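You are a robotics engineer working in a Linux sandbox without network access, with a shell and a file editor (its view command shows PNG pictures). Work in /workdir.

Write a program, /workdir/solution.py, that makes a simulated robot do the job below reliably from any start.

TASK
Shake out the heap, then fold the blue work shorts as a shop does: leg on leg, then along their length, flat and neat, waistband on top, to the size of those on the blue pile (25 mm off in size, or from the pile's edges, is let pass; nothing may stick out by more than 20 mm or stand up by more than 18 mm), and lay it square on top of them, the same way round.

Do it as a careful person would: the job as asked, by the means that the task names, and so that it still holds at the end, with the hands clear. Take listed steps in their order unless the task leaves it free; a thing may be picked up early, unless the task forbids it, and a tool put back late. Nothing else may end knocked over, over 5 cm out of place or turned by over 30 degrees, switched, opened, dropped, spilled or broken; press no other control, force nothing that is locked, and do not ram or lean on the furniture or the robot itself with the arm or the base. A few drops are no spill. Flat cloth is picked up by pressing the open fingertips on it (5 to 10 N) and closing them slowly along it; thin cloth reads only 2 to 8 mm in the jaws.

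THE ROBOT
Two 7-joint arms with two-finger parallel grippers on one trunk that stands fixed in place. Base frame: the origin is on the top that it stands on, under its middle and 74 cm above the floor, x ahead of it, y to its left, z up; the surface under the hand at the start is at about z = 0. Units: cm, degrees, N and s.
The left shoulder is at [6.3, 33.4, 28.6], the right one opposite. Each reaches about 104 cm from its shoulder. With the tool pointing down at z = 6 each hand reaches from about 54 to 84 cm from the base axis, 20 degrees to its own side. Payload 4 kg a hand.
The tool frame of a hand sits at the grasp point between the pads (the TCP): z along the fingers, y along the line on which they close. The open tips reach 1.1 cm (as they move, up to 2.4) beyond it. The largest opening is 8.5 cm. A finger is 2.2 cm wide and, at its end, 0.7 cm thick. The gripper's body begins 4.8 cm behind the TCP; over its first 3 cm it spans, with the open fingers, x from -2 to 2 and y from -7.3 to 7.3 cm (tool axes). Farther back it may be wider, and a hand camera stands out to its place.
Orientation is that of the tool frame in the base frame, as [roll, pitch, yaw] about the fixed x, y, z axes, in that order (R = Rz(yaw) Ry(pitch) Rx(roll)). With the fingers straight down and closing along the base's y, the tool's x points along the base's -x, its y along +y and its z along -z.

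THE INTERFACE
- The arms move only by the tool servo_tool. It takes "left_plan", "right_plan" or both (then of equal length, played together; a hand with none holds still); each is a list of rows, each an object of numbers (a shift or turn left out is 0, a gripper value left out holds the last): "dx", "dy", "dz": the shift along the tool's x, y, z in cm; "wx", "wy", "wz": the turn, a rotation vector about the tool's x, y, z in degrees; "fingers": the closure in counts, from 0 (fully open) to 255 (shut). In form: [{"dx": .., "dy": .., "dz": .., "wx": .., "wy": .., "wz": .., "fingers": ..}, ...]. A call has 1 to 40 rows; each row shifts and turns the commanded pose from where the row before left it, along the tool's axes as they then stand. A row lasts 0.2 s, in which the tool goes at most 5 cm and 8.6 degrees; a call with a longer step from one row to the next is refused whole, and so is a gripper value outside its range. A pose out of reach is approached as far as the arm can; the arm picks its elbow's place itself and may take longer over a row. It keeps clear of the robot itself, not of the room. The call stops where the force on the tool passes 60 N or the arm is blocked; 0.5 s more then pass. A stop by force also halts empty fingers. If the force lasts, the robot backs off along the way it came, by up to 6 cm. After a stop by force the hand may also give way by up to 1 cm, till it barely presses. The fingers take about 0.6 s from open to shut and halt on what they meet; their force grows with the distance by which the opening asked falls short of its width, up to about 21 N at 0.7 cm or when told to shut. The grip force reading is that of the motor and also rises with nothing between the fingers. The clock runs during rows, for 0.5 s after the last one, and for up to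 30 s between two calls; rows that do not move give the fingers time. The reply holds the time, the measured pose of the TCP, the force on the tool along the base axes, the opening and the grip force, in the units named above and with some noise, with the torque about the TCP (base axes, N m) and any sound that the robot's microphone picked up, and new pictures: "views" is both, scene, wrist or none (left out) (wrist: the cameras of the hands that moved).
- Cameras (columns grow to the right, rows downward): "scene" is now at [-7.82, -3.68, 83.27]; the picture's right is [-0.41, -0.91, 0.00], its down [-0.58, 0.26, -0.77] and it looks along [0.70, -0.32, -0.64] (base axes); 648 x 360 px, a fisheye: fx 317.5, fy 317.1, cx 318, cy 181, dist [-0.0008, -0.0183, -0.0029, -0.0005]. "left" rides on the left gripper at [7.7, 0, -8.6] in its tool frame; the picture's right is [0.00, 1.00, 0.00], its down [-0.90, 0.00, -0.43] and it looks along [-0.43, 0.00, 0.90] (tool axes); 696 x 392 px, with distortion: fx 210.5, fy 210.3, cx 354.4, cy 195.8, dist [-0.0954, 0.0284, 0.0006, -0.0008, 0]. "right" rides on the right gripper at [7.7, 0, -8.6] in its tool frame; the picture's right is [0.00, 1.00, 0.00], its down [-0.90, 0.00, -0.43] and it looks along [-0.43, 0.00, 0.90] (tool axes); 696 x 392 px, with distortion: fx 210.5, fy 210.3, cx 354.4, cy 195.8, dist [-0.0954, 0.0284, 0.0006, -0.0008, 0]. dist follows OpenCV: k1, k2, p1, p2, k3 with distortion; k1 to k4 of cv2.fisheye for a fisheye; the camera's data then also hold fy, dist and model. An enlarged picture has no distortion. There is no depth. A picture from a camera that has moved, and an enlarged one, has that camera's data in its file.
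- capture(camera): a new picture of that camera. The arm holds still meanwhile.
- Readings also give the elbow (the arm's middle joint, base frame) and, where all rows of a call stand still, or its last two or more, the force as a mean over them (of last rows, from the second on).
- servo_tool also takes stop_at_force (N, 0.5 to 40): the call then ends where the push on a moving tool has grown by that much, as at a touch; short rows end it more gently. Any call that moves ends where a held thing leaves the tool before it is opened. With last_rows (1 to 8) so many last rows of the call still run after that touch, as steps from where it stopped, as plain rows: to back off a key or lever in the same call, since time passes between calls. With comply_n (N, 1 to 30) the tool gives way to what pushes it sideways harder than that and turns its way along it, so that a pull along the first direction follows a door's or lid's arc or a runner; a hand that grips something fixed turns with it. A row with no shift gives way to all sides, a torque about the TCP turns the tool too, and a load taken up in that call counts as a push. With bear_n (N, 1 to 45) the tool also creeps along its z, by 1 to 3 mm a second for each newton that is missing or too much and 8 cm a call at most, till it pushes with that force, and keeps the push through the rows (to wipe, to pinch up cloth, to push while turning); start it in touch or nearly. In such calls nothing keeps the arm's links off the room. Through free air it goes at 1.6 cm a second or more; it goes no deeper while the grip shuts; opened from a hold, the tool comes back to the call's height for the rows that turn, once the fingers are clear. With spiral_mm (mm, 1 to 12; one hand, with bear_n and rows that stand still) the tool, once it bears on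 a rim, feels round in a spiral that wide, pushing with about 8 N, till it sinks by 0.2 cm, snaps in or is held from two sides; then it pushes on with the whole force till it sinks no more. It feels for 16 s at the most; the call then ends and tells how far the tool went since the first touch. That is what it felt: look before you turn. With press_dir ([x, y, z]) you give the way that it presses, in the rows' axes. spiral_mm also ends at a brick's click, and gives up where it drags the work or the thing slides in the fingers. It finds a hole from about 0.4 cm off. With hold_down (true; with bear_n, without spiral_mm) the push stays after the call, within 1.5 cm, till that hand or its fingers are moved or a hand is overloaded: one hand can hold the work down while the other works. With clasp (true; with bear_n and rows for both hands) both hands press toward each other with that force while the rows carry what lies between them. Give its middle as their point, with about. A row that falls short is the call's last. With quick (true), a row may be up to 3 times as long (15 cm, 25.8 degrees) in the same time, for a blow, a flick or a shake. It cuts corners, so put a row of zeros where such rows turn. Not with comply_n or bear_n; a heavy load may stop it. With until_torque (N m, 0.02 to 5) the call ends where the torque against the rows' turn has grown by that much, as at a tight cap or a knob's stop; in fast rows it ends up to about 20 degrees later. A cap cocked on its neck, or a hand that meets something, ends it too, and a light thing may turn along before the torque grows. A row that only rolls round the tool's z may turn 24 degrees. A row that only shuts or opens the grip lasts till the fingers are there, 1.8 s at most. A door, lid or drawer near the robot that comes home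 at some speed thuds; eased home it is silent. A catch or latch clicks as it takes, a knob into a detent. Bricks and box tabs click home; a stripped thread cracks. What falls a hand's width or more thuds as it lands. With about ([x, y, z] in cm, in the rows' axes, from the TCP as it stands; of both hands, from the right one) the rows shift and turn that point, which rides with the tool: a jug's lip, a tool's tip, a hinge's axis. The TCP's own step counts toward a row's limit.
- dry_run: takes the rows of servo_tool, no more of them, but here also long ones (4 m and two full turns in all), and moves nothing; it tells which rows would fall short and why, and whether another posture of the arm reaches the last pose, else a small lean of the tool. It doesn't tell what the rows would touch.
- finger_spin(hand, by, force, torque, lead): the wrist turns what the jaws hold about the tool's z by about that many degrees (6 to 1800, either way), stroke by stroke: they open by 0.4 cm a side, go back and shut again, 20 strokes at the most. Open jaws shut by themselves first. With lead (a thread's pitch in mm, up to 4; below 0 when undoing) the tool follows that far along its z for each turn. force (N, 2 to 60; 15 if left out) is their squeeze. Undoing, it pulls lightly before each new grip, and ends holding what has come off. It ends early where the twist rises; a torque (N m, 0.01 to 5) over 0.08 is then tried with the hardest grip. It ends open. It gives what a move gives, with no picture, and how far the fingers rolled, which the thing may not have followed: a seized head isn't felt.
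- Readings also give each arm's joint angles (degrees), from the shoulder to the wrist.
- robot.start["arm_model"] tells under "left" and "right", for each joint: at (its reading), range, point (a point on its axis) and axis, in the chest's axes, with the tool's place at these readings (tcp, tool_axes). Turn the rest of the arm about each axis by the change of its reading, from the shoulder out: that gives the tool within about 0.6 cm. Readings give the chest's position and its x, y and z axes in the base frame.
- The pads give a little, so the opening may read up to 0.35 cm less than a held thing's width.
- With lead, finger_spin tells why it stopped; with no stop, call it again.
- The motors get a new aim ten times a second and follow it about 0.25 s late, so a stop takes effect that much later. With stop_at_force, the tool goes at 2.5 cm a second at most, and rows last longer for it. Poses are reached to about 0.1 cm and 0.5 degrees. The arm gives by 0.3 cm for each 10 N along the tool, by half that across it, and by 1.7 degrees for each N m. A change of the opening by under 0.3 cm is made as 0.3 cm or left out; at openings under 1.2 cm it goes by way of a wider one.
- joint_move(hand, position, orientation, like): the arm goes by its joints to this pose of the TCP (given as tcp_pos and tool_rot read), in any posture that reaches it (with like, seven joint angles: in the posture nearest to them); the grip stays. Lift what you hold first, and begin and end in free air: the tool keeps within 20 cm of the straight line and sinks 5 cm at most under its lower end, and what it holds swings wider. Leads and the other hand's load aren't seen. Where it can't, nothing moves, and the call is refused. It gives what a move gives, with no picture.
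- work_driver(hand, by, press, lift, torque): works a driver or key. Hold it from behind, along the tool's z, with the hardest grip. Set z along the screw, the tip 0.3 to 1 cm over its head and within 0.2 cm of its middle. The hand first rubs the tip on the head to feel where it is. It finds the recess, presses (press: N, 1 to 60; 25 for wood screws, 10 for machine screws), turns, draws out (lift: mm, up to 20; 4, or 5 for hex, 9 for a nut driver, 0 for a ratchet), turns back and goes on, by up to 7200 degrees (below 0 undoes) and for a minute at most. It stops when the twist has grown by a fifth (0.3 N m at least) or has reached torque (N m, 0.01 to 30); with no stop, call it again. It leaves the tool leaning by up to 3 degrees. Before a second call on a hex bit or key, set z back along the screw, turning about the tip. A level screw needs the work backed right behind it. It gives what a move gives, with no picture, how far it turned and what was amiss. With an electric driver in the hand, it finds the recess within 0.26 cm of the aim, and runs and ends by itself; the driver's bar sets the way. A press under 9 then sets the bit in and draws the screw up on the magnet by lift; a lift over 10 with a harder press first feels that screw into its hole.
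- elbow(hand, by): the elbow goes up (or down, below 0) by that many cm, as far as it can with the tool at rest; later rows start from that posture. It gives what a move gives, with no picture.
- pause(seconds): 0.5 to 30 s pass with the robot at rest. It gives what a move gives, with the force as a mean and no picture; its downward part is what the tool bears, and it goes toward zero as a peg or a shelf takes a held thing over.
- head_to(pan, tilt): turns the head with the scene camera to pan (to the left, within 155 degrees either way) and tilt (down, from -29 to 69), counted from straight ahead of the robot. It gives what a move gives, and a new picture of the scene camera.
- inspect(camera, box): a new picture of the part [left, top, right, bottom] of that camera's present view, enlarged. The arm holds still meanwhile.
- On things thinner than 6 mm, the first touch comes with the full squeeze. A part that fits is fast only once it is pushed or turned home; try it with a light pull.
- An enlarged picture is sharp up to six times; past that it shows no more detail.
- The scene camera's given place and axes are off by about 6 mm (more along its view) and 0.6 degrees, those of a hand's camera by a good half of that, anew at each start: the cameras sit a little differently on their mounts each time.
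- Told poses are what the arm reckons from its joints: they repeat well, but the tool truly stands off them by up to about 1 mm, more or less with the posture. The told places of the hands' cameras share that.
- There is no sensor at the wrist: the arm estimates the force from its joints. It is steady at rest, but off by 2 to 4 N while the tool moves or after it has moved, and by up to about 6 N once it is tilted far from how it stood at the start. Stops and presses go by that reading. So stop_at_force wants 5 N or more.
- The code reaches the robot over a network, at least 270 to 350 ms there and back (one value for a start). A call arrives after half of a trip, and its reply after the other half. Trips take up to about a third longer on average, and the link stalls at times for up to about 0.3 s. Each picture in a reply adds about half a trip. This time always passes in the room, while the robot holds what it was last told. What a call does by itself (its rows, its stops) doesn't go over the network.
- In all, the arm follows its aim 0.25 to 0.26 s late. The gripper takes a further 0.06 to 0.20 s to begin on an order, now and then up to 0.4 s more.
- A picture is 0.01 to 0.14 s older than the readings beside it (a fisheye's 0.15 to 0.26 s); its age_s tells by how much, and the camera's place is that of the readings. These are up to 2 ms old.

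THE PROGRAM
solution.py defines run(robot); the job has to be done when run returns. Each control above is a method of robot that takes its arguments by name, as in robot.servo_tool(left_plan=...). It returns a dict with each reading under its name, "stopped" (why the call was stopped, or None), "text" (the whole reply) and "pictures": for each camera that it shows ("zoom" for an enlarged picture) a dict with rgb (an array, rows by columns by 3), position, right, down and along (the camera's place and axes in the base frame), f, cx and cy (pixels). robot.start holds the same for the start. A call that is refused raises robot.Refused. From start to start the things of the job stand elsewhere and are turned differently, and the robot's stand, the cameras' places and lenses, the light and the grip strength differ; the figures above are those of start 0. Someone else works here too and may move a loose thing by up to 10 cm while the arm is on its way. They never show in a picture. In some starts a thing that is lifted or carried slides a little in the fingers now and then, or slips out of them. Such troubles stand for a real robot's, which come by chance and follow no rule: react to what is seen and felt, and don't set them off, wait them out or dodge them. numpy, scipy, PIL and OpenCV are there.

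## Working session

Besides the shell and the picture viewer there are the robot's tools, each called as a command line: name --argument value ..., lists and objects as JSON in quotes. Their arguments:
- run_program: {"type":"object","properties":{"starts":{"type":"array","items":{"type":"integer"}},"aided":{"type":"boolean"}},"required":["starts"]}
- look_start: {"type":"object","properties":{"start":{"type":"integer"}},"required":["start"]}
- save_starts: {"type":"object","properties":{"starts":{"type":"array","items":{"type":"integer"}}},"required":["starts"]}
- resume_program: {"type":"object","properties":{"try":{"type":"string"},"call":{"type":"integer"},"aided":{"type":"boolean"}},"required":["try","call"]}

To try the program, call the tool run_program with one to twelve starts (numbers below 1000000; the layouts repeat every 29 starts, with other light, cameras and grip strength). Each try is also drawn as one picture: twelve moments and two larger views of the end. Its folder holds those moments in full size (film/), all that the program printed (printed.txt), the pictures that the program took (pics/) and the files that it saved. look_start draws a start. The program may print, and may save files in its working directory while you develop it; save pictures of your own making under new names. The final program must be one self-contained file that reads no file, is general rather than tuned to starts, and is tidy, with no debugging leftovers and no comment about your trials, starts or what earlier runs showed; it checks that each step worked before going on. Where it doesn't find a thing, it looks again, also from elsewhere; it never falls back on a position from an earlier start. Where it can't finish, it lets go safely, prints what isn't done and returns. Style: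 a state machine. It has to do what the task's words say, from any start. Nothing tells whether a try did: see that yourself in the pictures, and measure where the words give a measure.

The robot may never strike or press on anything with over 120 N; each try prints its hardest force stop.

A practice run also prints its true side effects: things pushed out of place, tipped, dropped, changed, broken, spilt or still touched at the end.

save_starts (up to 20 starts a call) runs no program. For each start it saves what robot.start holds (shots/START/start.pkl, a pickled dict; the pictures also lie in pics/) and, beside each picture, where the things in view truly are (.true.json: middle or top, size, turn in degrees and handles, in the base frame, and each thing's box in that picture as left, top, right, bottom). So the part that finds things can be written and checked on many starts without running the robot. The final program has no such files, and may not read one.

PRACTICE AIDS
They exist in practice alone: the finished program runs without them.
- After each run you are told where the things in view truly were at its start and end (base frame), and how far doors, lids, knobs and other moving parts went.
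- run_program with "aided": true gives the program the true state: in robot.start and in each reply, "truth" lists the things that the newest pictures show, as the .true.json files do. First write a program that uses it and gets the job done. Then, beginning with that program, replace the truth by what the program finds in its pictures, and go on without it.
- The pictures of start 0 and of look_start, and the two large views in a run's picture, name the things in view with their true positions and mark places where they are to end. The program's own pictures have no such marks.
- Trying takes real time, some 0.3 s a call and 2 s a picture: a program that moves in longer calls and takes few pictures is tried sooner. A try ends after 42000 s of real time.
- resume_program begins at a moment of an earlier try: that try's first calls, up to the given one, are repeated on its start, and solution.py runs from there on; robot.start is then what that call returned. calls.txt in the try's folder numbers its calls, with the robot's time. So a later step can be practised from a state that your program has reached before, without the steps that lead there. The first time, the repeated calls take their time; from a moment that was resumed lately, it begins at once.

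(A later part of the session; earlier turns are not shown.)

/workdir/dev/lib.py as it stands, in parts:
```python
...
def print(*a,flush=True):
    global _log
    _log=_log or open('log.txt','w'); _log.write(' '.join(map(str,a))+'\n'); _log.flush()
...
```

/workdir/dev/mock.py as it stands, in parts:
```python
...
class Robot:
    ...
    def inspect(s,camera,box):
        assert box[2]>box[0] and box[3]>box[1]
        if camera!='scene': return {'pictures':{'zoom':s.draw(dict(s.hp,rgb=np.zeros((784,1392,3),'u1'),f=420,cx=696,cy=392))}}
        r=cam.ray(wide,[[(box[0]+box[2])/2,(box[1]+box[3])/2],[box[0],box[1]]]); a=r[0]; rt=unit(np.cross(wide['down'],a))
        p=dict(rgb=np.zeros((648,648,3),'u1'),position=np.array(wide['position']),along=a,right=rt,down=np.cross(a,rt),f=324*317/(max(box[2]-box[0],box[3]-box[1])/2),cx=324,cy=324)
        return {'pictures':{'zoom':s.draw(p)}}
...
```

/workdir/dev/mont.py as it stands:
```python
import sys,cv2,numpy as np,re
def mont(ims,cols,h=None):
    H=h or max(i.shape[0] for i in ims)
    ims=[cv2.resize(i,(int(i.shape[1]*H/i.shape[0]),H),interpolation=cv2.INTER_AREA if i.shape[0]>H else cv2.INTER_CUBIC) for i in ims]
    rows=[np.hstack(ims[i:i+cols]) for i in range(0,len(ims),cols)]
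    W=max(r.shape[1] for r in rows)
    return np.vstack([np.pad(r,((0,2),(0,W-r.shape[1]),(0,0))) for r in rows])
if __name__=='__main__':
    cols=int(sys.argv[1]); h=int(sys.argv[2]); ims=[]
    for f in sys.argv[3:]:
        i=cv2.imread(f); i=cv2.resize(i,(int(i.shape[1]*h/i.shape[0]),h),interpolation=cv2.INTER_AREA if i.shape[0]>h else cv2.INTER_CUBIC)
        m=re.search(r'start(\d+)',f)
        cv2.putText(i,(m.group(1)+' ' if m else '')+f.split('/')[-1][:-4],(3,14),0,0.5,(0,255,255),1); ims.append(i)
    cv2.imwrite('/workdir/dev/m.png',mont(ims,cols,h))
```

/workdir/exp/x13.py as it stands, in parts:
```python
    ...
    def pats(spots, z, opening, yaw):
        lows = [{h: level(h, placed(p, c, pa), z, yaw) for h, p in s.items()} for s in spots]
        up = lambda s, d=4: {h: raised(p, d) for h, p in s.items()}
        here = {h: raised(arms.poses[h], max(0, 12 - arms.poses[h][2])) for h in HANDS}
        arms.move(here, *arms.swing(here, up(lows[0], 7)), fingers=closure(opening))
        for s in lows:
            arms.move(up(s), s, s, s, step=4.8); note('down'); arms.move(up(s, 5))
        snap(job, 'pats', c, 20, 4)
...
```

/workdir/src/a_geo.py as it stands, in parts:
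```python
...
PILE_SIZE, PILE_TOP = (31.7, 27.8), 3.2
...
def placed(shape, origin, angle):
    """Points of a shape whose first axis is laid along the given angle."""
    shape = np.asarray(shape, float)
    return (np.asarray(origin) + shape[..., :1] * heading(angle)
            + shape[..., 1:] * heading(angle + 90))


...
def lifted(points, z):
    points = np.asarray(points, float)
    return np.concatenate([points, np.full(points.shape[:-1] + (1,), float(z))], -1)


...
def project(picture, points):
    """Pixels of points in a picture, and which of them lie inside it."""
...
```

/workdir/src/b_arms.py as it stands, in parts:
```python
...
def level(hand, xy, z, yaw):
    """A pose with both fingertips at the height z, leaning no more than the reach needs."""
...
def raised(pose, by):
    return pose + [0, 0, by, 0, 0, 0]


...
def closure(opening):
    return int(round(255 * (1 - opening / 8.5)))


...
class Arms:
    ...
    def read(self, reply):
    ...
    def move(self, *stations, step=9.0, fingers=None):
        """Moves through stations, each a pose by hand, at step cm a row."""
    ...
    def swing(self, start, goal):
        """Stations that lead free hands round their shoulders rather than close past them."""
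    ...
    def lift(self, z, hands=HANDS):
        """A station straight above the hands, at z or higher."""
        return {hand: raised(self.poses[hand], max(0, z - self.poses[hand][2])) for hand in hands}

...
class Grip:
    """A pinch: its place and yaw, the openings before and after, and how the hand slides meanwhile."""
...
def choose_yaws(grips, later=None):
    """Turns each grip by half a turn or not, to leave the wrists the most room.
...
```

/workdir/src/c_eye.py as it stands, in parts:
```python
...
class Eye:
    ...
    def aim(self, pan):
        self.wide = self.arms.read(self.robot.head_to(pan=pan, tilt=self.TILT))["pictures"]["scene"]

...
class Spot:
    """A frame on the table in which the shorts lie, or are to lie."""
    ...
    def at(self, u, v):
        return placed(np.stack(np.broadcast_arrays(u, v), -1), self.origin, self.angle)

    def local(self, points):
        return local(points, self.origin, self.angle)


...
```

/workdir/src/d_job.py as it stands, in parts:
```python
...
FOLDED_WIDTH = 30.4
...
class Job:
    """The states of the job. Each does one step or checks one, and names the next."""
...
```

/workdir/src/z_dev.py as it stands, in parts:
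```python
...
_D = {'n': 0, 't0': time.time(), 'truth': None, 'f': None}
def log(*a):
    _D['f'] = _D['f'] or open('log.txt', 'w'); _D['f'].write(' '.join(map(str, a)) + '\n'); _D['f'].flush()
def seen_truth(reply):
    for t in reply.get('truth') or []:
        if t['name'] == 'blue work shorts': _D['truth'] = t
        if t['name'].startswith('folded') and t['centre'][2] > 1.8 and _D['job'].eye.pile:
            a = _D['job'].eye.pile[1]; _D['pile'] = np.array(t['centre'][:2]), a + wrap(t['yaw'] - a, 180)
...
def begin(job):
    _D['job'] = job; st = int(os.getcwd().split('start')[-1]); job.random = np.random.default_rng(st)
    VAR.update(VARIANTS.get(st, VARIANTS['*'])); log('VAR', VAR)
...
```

```bash
cd /workdir && python3 - <<'E'
import glob,re
for d in sorted(glob.glob('runs/0[23]*_start*')):
    try: L=open(d+'/log.txt').read().split('\n')
    except: continue
    if d.startswith('runs/038'): continue
    for i,l in enumerate(L):
        if l.startswith(('fhang','hhang')):
            p=[k for k in L[:i] if k.startswith('pinch')]
            w=lambda s:re.findall(r' w([\d.]+)',s)
            fin=[k for k in L[i:] if k.startswith('FINAL' if l[0]=='f' else ('NOTE halved','halved'))][:1]
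            print(d[5:],l[:5],w(p[-1]) if p else '',w(l),fin[0][:130] if fin else '')
E
ls exp | head -50
```

```text
032_start17 hhang ['0.56', '0.35'] ['0.35', '0.35'] halved 0.07 [20.6 -9.2] -46.7 area 1164.875
032_start17 fhang ['0.61', '0.8'] ['0.61', '0.45'] FINAL placed own [[14.5, 0.9], [12.8, 4.9], [0.4, 14.0], [4.0, 14.3], [-13.4, 13.0]] z [4.3, 4.6, 3.4, 4.6] top 7.8 quad [[13.3, -
037_start14 hhang ['0.8', '0.44'] ['0.52', '0.44'] halved 0.102 [ 20.3 -14.5] -26.2 area 1211.1875
037_start14 fhang ['0.52', '0.76'] ['0.48', '0.68'] FINAL placed own [[11.5, 7.5], [15.0, 3.5], [4.7, 13.5], [1.4, 14.2], [-13.4, 14.3]] z [3.6, 3.7, 4.9, 4.5] top 6.9 quad [[-15.5, 
037_start16 hhang ['0.79', '0.33'] ['0.76', '0.33'] halved 0.081 [ 22.9 -13.3] -28.1 area 1141.3125
037_start16 fhang ['0.76', '0.53'] ['0.69', '0.49'] FINAL placed own [[12.9, 2.4], [13.9, 6.5], [3.5, 14.4], [4.3, 11.7], [-14.5, 14.8]] z [3.3, 4.8, 4.5, 4.8] top 8.7 quad [[-15.6, 
037_start18 hhang ['0.56', '0.36'] ['0.52', '0.28'] halved 0.199 [24.4 -9.5] -38.8 area 1236.0
037_start18 fhang ['0.36', '0.68'] ['0.36', '0.52'] FINAL placed own [[-10.5, 17.9], [18.2, -14.0], [-12.0, 17.6], [-9.2, 11.0], [-21.8, 5.7]] z [0.2, 1.1, 3.6, 5.6] top 10.4 quad [[
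037_start24 hhang ['0.91', '0.36'] ['0.91', '0.36'] halved 0.068 [ 20.8 -14.2] -27.3 area 1162.375
037_start24 fhang ['0.77', '0.65'] ['0.65', '0.6'] FINAL placed own [[13.0, 3.1], [14.1, 6.7], [4.1, 13.4], [4.5, 12.8], [-13.2, 15.4]] z [3.4, 5.1, 4.5, 6.1] top 7.2 quad [[-15.0, 
037_start5 hhang ['0.96', '0.36'] ['0.52', '0.36'] halved 0.098 [21.8 -7. ] -47.1 area 1194.8125
037_start5 fhang ['1.2', '1.08'] ['0.4', '0.72'] FINAL placed own [[-8.8, 18.8], [13.6, 4.9], [2.6, 13.4], [-4.4, 16.5], [-15.9, 13.7]] z [1.1, 4.8, 3.8, 4.8] top 6.3 quad [[13.0,
039_start0 hhang ['0.59', '0.41'] ['0.24', '0.36'] NOTE halved 0.236 [ 24.2 -15.4] 17.6 area 1183 seam [0.323 3.42  4.06 ]
039_start10 hhang ['1.05', '1.01'] ['1.01', '0.66'] NOTE halved 0.081 [ 21.2 -14.1] -35.6 area 1181 seam [0.116 3.9   4.86 ]
039_start10 fhang ['1.19', '1.08'] ['1.05', '0.35'] FINAL placed own [[14.0, 5.3], [-18.0, 16.1], [-20.1, 20.4], [3.0, 12.9], [-10.5, 13.1]] z [3.5, 0.2, 1.3, 5.8] top 10.5 quad [[12
039_start13 hhang ['0.3', '0.63'] ['0.3', '0.55'] NOTE halved 0.144 [21.4 -9.4] -40.8 area 1108 seam [0.135 4.06  4.7  ]
039_start13 fhang ['0.89', '0.85'] ['0.33', '0.44'] FINAL placed own [[14.1, 1.3], [-4.6, 14.9], [-5.5, 19.4], [0.2, 13.1], [-17.7, 12.6]] z [3.4, 0.2, 3.4, 8.6] top 8.6 quad [[-11.0
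039_start16 hhang ['0.79', '0.23'] ['0.73', '0.23'] NOTE halved 0.173 [24.5 -4.5] -49.0 area 1208 seam [0.24 3.42 2.46]
039_start18 hhang ['1.04', '0.24'] ['0.84', '0.24'] NOTE halved 0.184 [25.2 -4.9] -50.1 area 1222 seam [0.014 1.5   1.98 ]
039_start18 hhang ['0.76', '0.28'] ['0.72', '0.28'] NOTE halved 0.173 [24.8 -5.7] -47.7 area 1202 seam [0.023 1.66  1.66 ]
039_start18 fhang ['0.72', '0.72'] ['0.4', '0.52'] FINAL placed own [[-4.2, 18.5], [21.2, -0.1], [-5.8, 17.6], [-7.9, 13.8], [-21.0, 7.7]] z [1.2, 0.1, 3.9, 4.1] top 9.1 quad [[11.1
039_start19 hhang ['0.4', '0.87'] ['0.37', '0.84'] NOTE halved 0.110 [39.8 -6. ] 32.6 area 1113 seam [0.108 2.94  5.02 ]
039_start19 fhang ['0.96', '0.81'] ['0.93', '0.65'] 
039_start2 hhang ['0.76', '0.41'] ['0.43', '0.41'] NOTE halved 0.104 [ 21.4 -12.6] -38.1 area 1197 seam [0.128 3.58  4.22 ]
039_start2 fhang ['0.51', '0.59'] ['0.49', '0.59'] FINAL placed own [[12.6, 0.1], [11.4, 6.2], [1.2, 13.3], [3.0, 12.2], [-14.1, 13.3]] z [5.1, 5.2, 3.8, 5.0] top 7.2 quad [[-15.6, 
039_start21 hhang ['0.59', '0.37'] ['0.53', '0.37'] NOTE halved 0.103 [20.4 -5.2] -53.0 area 1209 seam [0.119 4.06  3.9  ]
039_start21 fhang ['0.93', '0.59'] ['0.56', '0.53'] FINAL placed own [[12.4, 3.0], [11.9, 6.6], [2.1, 13.8], [3.6, 12.7], [-14.5, 13.1]] z [3.3, 5.5, 4.8, 6.0] top 7.1 quad [[12.2, -
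039_start3 hhang ['0.78', '0.59'] ['0.63', '0.48'] NOTE halved 0.058 [ 21.3 -11.1] -39.4 area 1143 seam [0.099 2.94  4.54 ]
039_start3 fhang ['0.78', '0.7'] ['0.63', '0.67'] FINAL placed own [[12.8, 2.2], [10.2, 5.1], [-0.3, 13.6], [3.8, 13.0], [-13.8, 13.9]] z [4.7, 4.9, 4.4, 3.8] top 7.9 quad [[-16.3,
039_start5 hhang ['0.56', '0.4'] ['0.36', '0.4'] NOTE halved 0.107 [ 21.3 -15.4] -24.0 area 1217 seam [0.103 3.9   4.7  ]
039_start5 fhang ['0.56', '0.84'] ['0.52', '0.68'] FINAL placed own [[13.9, 3.9], [12.5, 5.8], [3.2, 13.7], [4.4, 11.5], [-13.2, 14.1]] z [3.4, 3.9, 4.9, 6.2] top 7.3 quad [[11.9, -
039_start7 hhang ['0.9', '0.39'] ['0.9', '0.39'] NOTE halved 0.084 [21.9 -9.4] -44.1 area 1186 seam [0.114 3.9   4.06 ]
039_start7 fhang ['0.86', '0.66'] ['0.66', '0.47'] FINAL placed own [[13.9, 2.6], [13.9, 5.9], [1.6, 14.0], [4.3, 12.4], [-13.2, 13.7]] z [3.8, 4.6, 4.8, 4.3] top 7.0 quad [[-15.3, 
head.py
mk.sh
see.sh
x1.py
x10.py
x11.py
x12.py
x13.py
x14.py
x15.py
x2.py
x3.py
x4.py
x5.py
x6.py
x7.py
x8.py
x9.py
```

```bash
cd /workdir && for s in 3 5 2 7 21; do ls runs/039_start$s/pics/*.png | tail -4; done | head -8; python3 dev/mont.py 3 480 $(for s in 3 5 7; do ls runs/039_start$s/pics/*.png | tail -4 | grep -v "_left\|_right"; done)
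```

```text
runs/039_start3/pics/118_zoom.png
runs/039_start3/pics/122_left.png
runs/039_start3/pics/123_zoom.png
runs/039_start3/pics/125_zoom.png
runs/039_start5/pics/103_zoom.png
runs/039_start5/pics/106_left.png
runs/039_start5/pics/107_zoom.png
runs/039_start5/pics/109_zoom.png
```

View /workdir/dev/m.png

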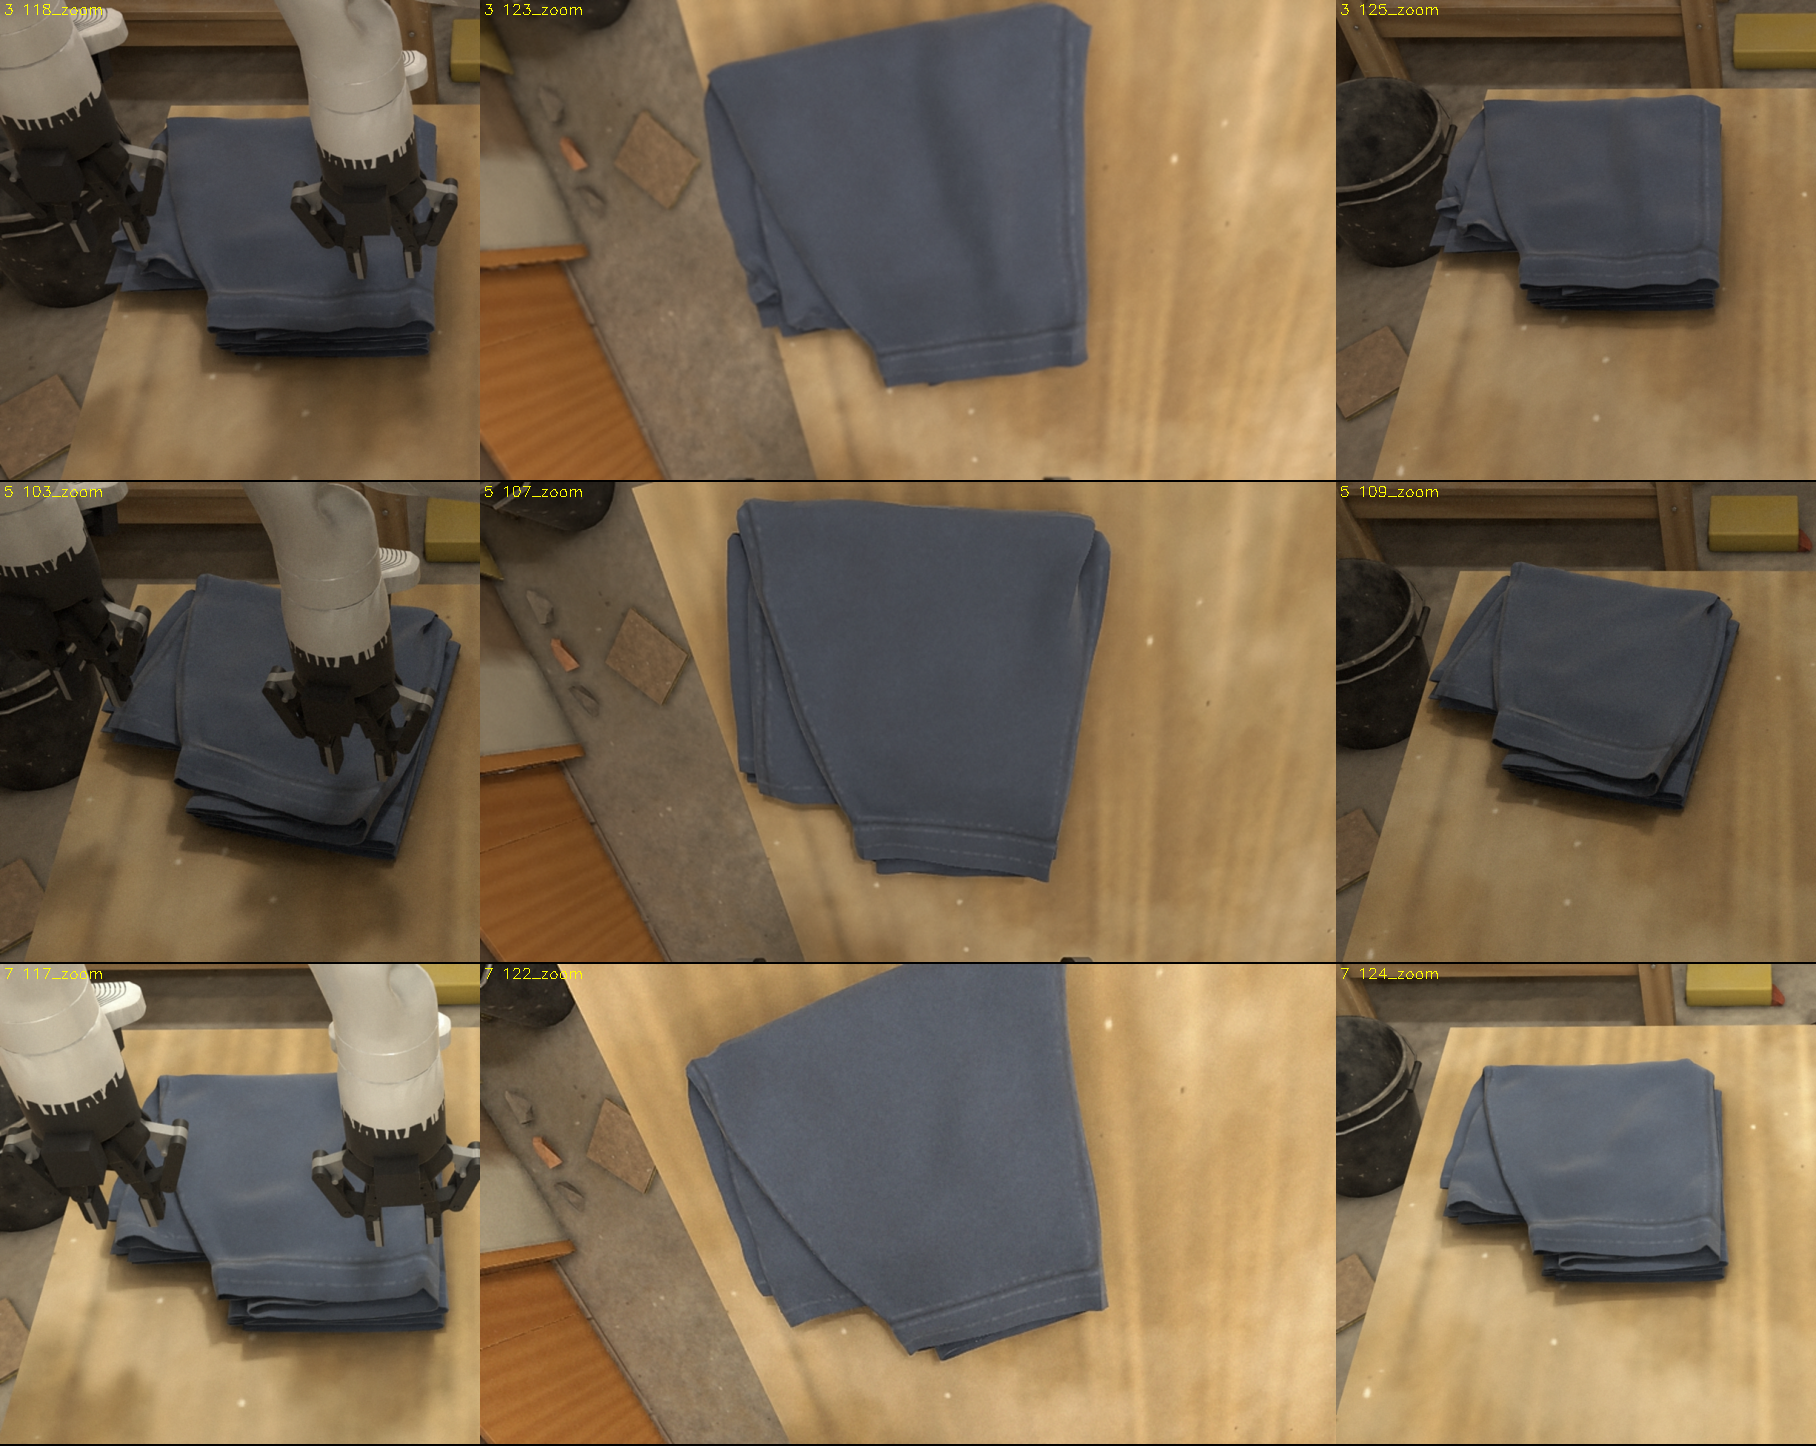

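```bash
cd /workdir && tail -26 runs/039_start5/calls.txt; grep -E "show placed|^fhang" runs/039_start5/log.txt | cut -c1-60; grep -E "show placed|^fhang" runs/039_start3/log.txt | cut -c1-60; cat exp/mk.sh; nproc
```

```text
61 189.5 s inspect
62 195.2 s servo_tool
63 199.9 s servo_tool
64 203.6 s servo_tool
65 206.6 s servo_tool
66 206.9 s inspect
67 210.1 s servo_tool
68 211.8 s servo_tool
69 215.8 s servo_tool
70 216.1 s inspect
71 221.3 s servo_tool
72 221.6 s inspect
73 225.1 s servo_tool
74 225.4 s inspect
75 228.3 s servo_tool
76 228.6 s inspect
77 231.5 s servo_tool
78 231.8 s inspect
79 235.4 s servo_tool
80 235.7 s inspect
81 238.9 s servo_tool
82 241.7 s servo_tool
83 242.0 s capture
84 242.5 s inspect
85 245.5 s servo_tool
86 246.1 s inspect
fhang t 206.6 cpu 4126 | l [42.2,36.7,36.9,77.4,-3.3,-0.2] F
show placed t 215.8 cpu 4305 | l [40.1,56.0,26.1,0.1,-0.1,-0
fhang t 233.1 cpu 5184 | l [38.5,35.4,36.5,89.7,-9.0,-0.4] F
show placed t 242.4 cpu 5384 | l [39.9,55.9,25.9,-0.3,0.2,-0
cd /workdir; cat src/a_geo.py src/b_arms.py src/c_eye.py src/d_plan.py src/d_job.py src/z_dev.py src/variants.py exp/$1.py > solution.py; python3 -m py_compile solution.py
2
```

```bash
cd /workdir && cat > exp/p0.py <<'E'

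def run(robot):
    job = Job(robot); begin(job); arms, eye = job.arms, job.eye
    eye.aim(0)
    centre, angle = eye.pile = np.array([62.7, 21.7]), 79.2
    goal = Spot(placed((-FOLDED_WIDTH / 2, 13.7), centre, angle), angle - 90)
    def look(tag, hand='right'):
        r = robot.inspect(camera='scene', box=[int(v) for v in np.r_[project(eye.wide, lifted(goal.at(14, 22), 6))[0], project(eye.wide, lifted(goal.at(-4, -5), 0))[0]]])
        seen_truth(r); _D['n'] += 1; t = _D['truth']
        cv2.imwrite('v%02d_%s.jpg' % (_D['n'], tag), r['pictures']['zoom']['rgb'][..., ::-1])
        print(tag, 'top', t['top_z'], 'neck', goal.local(t['neck'][:2]).round(1), t['neck'][2], 'W', goal.local(np.array(t['own_corners'])[2:, :2]).round(1).tolist(), [q[2] for q in t['own_corners']], 'quad', goal.local(np.array(t['corners'])[:, :2]).round(1).tolist())
    def stroke(marks, z, turn=90, opening=3.0, hand='right', step=7):
        yaw = choose_yaws({hand: Grip(goal.at(*marks[0]), goal.angle + turn, 3)})[hand].yaw
        low = [{hand: level(hand, goal.at(*m), PILE_TOP + z, yaw)} for m in marks]
        start = arms.lift(10, [hand]); above = {hand: raised(low[0][hand], 6)}
        arms.move(start, *arms.swing(start, above), low[0], low[0], *low, low[-1], fingers=closure(opening), step=step)
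        print('  F', arms.reply[hand + '_ft_force'])
        arms.move({hand: raised(low[-1][hand], 6)}, {hand: level(hand, goal.at(2, -12), 12, yaw)})
    look('0')
    EXP
E
cat > exp/p.sh <<'E'
cd /workdir; python3 - "$1" <<'P'
import sys
s=open('exp/p0.py').read().replace('    EXP\n',''.join('    '+l.strip()+'\n' for l in sys.argv[1].split('|')))
open('exp/pp.py','w').write(s)
P
sh exp/mk.sh pp
E
sh exp/p.sh "stroke([(2.6,2)],0.3); look('a') | stroke([(2.6,0.7)],0.3); look('b') | stroke([(2.6,3.5)],0.3); look('c') | stroke([(2.6,2)],-0.2); look('d')"
```

```text
(no output)
```

resume_program --try "039_start5" --call 70 --aided true

```text
start 5: the program ran to its end; ended at 239 s after 14 calls; force stops 0; side effects: none; picture: runs/040_start5/film.png
truly, at the start (base frame, cm): blue work shorts middle [69.7, -20.3, 3.2], its own corners (two of the hem, then the upper outer ends) [[65.5, -15.7, 0.1], [65.7, -26.8, 0.1], [63.2, -28.1, 2.6], [61.3, -14.7, 0.5]], the middle of its top edge [67.5, -28.7, 4.5], 20% lying open; folded blue work shorts middle [62.6, 22.6, 2.4], turned 81.0 degrees; folded blue work shorts middle [64.2, 21.6, 0.8], turned 78.0 degrees
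truly, at the end (base frame, cm): blue work shorts middle [63.3, 20.0, 4.2], its own corners (two of the hem, then the upper outer ends) [[60.9, 36.6, 3.4], [58.8, 35.8, 3.8], [49.5, 27.9, 4.7], [51.7, 29.0, 5.7]], the middle of its top edge [45.9, 11.1, 4.4], 32% lying open; folded blue work shorts middle [62.6, 22.6, 2.4], turned 81.0 degrees; folded blue work shorts middle [64.2, 21.6, 0.8], turned 78.0 degrees
0 top 7.3 neck [-0.3  2.5] 7.3 W [[-0.3, 18.8], [1.8, 20.1]] [3.4, 3.9, 4.9, 6.2] quad [[26.3, 28.4], [7.4, 29.7], [-1.1, 2.5], [24.9, 0.3]]
  F [-0.7, -0.1, 7.1]
a top 7.0 neck [-0.6  2. ] 5.0 W [[-0.3, 18.8], [1.6, 20.2]] [3.4, 3.8, 4.8, 5.9] quad [[26.3, 28.4], [7.5, 29.7], [-0.9, 1.2], [24.8, 0.1]]
  F [2.1, 2.0, 3.6]
b top 7.0 neck [-0.6  1.8] 4.5 W [[-0.3, 18.8], [1.6, 20.2]] [3.4, 3.8, 4.8, 5.9] quad [[26.3, 28.4], [7.5, 29.6], [-1.0, 1.3], [24.8, 0.1]]
  F [0.0, 1.7, 3.9]
c top 6.9 neck [-0.7  1.7] 4.5 W [[-0.4, 18.8], [1.6, 20.2]] [3.4, 3.8, 4.8, 5.8] quad [[26.3, 28.4], [7.5, 29.6], [-0.6, 0.8], [24.8, 0.1]]
  F [-0.7, 0.3, 10.5]
d top 6.9 neck [-0.8  1.6] 4.4 W [[-0.4, 18.8], [1.5, 20.3]] [3.4, 3.8, 4.7, 5.7] quad [[26.2, 28.4], [7.4, 29.6], [-0.7, 0.7], [24.7, 0.0]]
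```

```bash
cd /workdir && ls runs/040_start5 && python3 dev/mont.py 3 420 runs/040_start5/v*.jpg
```

```text
calls.txt
film
film.png
log.txt
pics
printed.txt
solution.py
v01_0.jpg
v02_a.jpg
v03_b.jpg
v04_c.jpg
v05_d.jpg
```

View /workdir/dev/m.png

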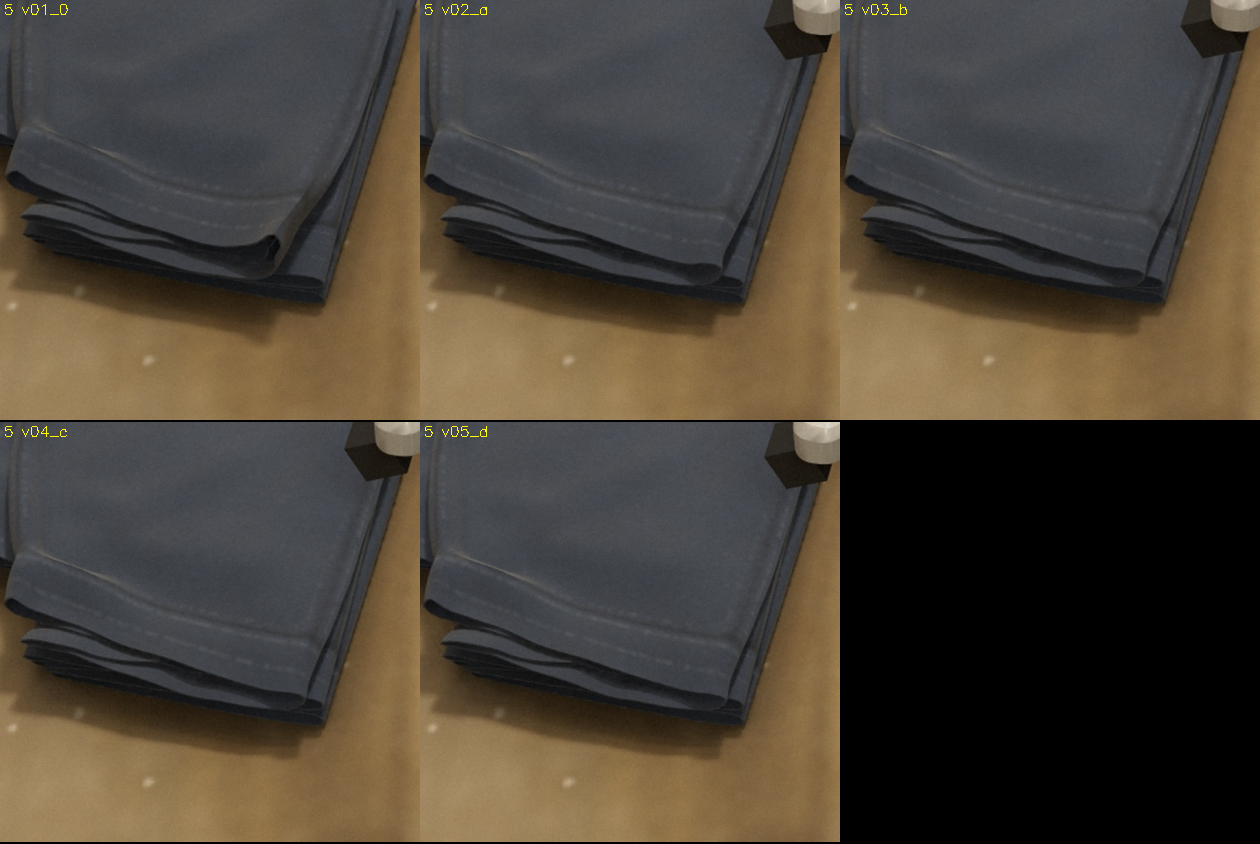

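```bash
cd /workdir && python3 - <<'E'
s=open('exp/p0.py').read()
s=s.replace("    look('0')\n",'''    def pats(marks, z=0.3, opening=2.5, hand='left', up=4, hold=2):
        yaw = choose_yaws({hand: Grip(goal.at(13, 13), goal.angle + 90, 3)})[hand].yaw
        low = [level(hand, goal.at(*m), PILE_TOP + z, yaw) for m in marks]
        start = arms.lift(10, [hand]); t0 = arms.reply['time']
        arms.move(start, *arms.swing(start, {hand: raised(low[0], 6)}), fingers=closure(opening))
        arms.move(*[{hand: p} for q in low for p in [raised(q, up)] + [q] * hold + [raised(q, up)]], step=7)
        print('  t', round(arms.reply['time'] - t0, 1), arms.reply['text'][:60].replace('\\n', ' '))
    look('0')
''').replace("goal.at(14, 22), 6","goal.at(32, 34), 6")
open('exp/p0.py','w').write(s)
E
sh exp/p.sh "pats([(2.3,v) for v in (3,1,15.5,17.5,19.5)]); look('band') | pats([(24.2,v) for v in (27,23,18,13,8,4,1.5)]); look('cross') | pats([(u,1.5) for u in (19,13,8)]); look('right') | pats([(8,20),(13,22.5),(19,24.5),(9,28),(15,28)]); arms.withdraw(['left']); look('left')"
```

```text
(no output)
```

resume_program --try "039_start5" --call 70 --aided true

```text
start 5: the program ran to its end; ended at 254 s after 15 calls; force stops 0; side effects: none; picture: runs/041_start5/film.png
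truly, at the start (base frame, cm): blue work shorts middle [69.7, -20.3, 3.2], its own corners (two of the hem, then the upper outer ends) [[65.5, -15.7, 0.1], [65.7, -26.8, 0.1], [63.2, -28.1, 2.6], [61.3, -14.7, 0.5]], the middle of its top edge [67.5, -28.7, 4.5], 20% lying open; folded blue work shorts middle [62.6, 22.6, 2.4], turned 81.0 degrees; folded blue work shorts middle [64.2, 21.6, 0.8], turned 78.0 degrees
truly, at the end (base frame, cm): blue work shorts middle [63.5, 20.0, 4.1], its own corners (two of the hem, then the upper outer ends) [[61.0, 36.9, 3.4], [58.8, 35.9, 3.8], [49.2, 28.0, 3.7], [51.5, 29.4, 4.4]], the middle of its top edge [46.2, 11.3, 5.2], 32% lying open
0 top 7.3 neck [-0.3  2.5] 7.3 W [[-0.3, 18.8], [1.8, 20.1]] [3.4, 3.9, 4.9, 6.2] quad [[26.3, 28.4], [7.4, 29.7], [-1.1, 2.5], [24.9, 0.3]]
  t 10.1 time: 227.7 left_tcp_pos: [52.19, 27.93, 9.72] left_tool_rot
band top 6.8 neck [-0.7  2. ] 5.1 W [[-0.7, 18.9], [1.2, 20.5]] [3.4, 3.9, 3.7, 4.5] quad [[26.3, 28.4], [7.4, 29.7], [-1.0, 1.4], [24.9, 0.2]]
  t 9.1 time: 236.8 left_tcp_pos: [70.38, 6.34, 9.78] left_tool_rot:
cross top 6.3 neck [-0.6  2. ] 5.3 W [[-0.7, 18.9], [1.2, 20.5]] [3.4, 3.9, 3.7, 4.6] quad [[28.1, 27.1], [7.4, 29.6], [-0.9, 1.3], [25.0, 0.3]]
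  t 6.1 time: 242.9 left_tcp_pos: [54.53, 9.35, 9.95] left_tool_rot:
right top 6.3 neck [-0.6  1.9] 5.2 W [[-0.7, 18.8], [1.2, 20.5]] [3.4, 3.9, 3.7, 4.6] quad [[28.1, 27.1], [7.4, 29.6], [-1.0, 1.3], [25.0, 0.3]]
  t 7.5 time: 250.4 left_tcp_pos: [66.29, 33.99, 9.88] left_tool_rot
left top 5.9 neck [-0.6  1.9] 5.2 W [[-0.7, 18.9], [1.3, 20.7]] [3.4, 3.8, 3.7, 4.4] quad [[28.0, 27.1], [7.4, 29.7], [-1.0, 1.3], [25.0, 0.3]]
```

```bash
cd /workdir && python3 dev/mont.py 3 480 runs/041_start5/v*.jpg
```

```text
(no output)
```

View /workdir/dev/m.png

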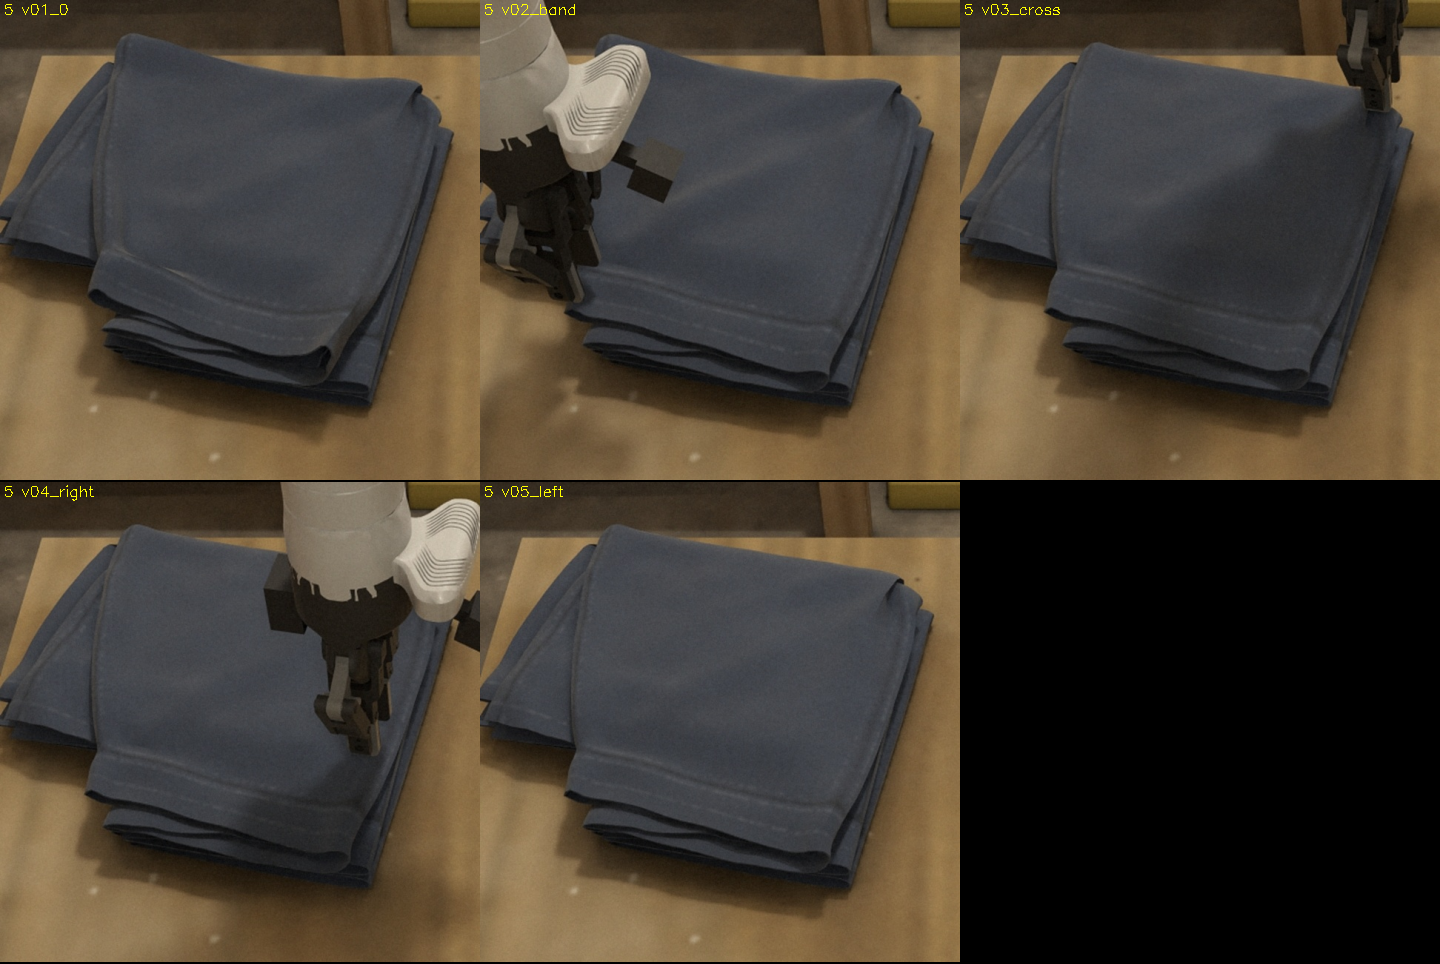

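```bash
cd /workdir && cat > dev/w.py <<'E'
import sys,re,json,glob,numpy as np
sys.path.insert(0,'/workdir')
exec(open('/workdir/src/a_geo.py').read())
for d in sorted(glob.glob(f'/workdir/runs/{sys.argv[1]}_start*')):
    L=open(d+'/log.txt').read().split('\n')
    for i,l in enumerate(L):
        if l.startswith('NOTE halved'):
            m=re.match(r'NOTE halved (\S+) \[(.*?)\] (\S+)',l); o=np.array(m.group(2).split(),float); a=float(m.group(3))
            T=L[i+2]
            if not T.startswith('   T'): continue
            C=np.array(json.loads(T[5:].split(' neck')[0])); neck=json.loads(T.split('neck ')[1].split(' top')[0]); box=json.loads(T.split('box ')[1])
            f=[k for k in L[i:] if k.startswith('fold')][:1]; F=[k for k in L[i:] if k.startswith('FINAL final')][:1]; D=[k for k in L[i:] if k.startswith('NOTE done')][:1]
            if float(m.group(1))>0.13: continue
            print(d[-8:],m.group(1),'own',local(C[:,:2],o,a).round(1).tolist(),'neck',local(neck[:2],o,a).round(1),'box',local(box,o,a).round(1).tolist(),f)
            if F: print('        ',F[0][12:],D[0][10:40])
E
python3 dev/w.py 039; python3 dev/mont.py 5 380 $(for s in 2 3 5 7 21; do ls runs/039_start$s/v*_halved.jpg; done) $(for s in 2 3 5 7 21; do ls runs/039_start$s/v*_done.jpg; done)
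```

```text
_start10 0.081 own [[45.5, 27.4], [46.1, 28.7], [-0.4, 16.7], [-0.1, 18.4]] neck [-0.8 -0.1] box [[46.1, 28.7], [0.2, 18.7], [-0.9, -0.3], [45.9, 2.2]] ['fold [27.5  0.5] [46.8 29. ] 0.035']
         own [[14.0, 5.4], [-18.0, 16.1], [-20.2, 20.4], [3.1, 12.9], [-11.8, 13.5]] z [3.6, 0.2, 0.8, 5.7] top 7.8 quad [[12.0, -13.8], [15.2, 5.6], [-20.2, 20.4], [-27.0, 4.0]] [-23.9 -13.1] [15.6 18.7] seam
_start19 0.110 own [[44.1, 26.1], [43.8, 26.0], [1.0, 8.8], [0.8, 17.6]] neck [-1.5 -1.6] box [[44.9, 27.5], [5.4, 24.4], [-1.6, -2.4], [44.9, 2.6]] ['fold [26.1  2.6] [44.7 27.9] 0.069']
9_start2 0.104 own [[41.4, 28.1], [45.7, 25.9], [1.0, 17.2], [-0.0, 17.4]] neck [-1.  -0.4] box [[46.0, 26.6], [-0.2, 18.0], [-1.0, -0.4], [45.6, 2.1]] ['fold [28.3  0.5] [40.8 30.3] 0.003']
         own [[13.0, 0.1], [11.5, 6.1], [1.1, 13.4], [2.8, 12.3], [-14.5, 13.3]] z [4.0, 4.7, 3.6, 4.0] top 6.3 quad [[-15.9, -13.3], [13.9, -13.6], [11.5, 6.1], [-16.1, 13.3]] [-15.9 -14.6] [14.5 13. ] seam
_start21 0.103 own [[44.0, 27.5], [45.8, 28.9], [0.0, 17.6], [-0.3, 18.5]] neck [-0.2 -0.5] box [[45.6, 29.8], [-0.3, 18.5], [-0.3, -0.4], [45.8, 3.0]] ['fold [28.6  0.7] [44.6 30.3] 0.003']
         own [[12.9, 3.0], [12.2, 6.6], [2.3, 14.1], [4.0, 12.9], [-14.7, 13.6]] z [3.3, 4.7, 4.1, 4.8] top 6.2 quad [[11.8, -14.0], [13.0, 6.2], [-15.4, 14.1], [-15.1, -12.9]] [-15.7 -14.2] [14.8 14.4] seam
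9_start3 0.058 own [[43.8, 26.0], [45.5, 25.2], [0.5, 15.4], [0.4, 18.1]] neck [-1.   0.3] box [[45.0, 27.3], [0.4, 18.2], [-0.8, -0.5], [44.3, 1.5]] ['fold [26.8  0.7] [44.8 28.8] 0.045']
         own [[12.8, 1.9], [10.4, 5.1], [-0.4, 13.8], [3.8, 12.9], [-14.3, 14.0]] z [4.6, 4.1, 3.9, 3.8] top 6.7 quad [[-16.6, -11.4], [12.9, -13.5], [11.3, 5.5], [-16.3, 13.8]] [-15.2 -14.2] [15.1 13.9] seam
9_start5 0.107 own [[46.6, 27.3], [45.4, 26.0], [-1.2, 17.6], [-0.2, 18.6]] neck [-2.6  0.5] box [[46.6, 28.8], [-0.2, 18.6], [-2.6, 0.2], [44.3, 0.0]] ['fold [27.1  0.2] [47.8 28.9] 0.035']
         own [[13.8, 3.8], [12.4, 5.8], [3.2, 14.0], [4.7, 11.7], [-13.2, 14.4]] z [3.4, 3.9, 4.0, 4.9] top 6.9 quad [[10.3, -14.8], [13.7, 5.6], [-13.7, 14.5], [-16.3, -11.2]] [-15.  -14.6] [15.2 14.4] seam
9_start7 0.084 own [[45.7, 26.9], [46.8, 27.4], [-0.0, 16.1], [-0.6, 17.9]] neck [-1.7 -0.7] box [[46.1, 28.3], [-0.6, 17.9], [-1.7, -0.7], [44.8, 0.4]] ['fold [27.1  0.7] [46.2 28.6] 0.047']
         own [[14.1, 2.6], [13.9, 5.9], [1.6, 14.1], [4.3, 12.4], [-13.6, 13.9]] z [3.7, 4.6, 4.6, 4.1] top 6.2 quad [[-15.5, -11.9], [12.7, -13.9], [13.9, 5.9], [-14.6, 14.5]] [-15.4 -15.3] [15.7 14.5] seam
```

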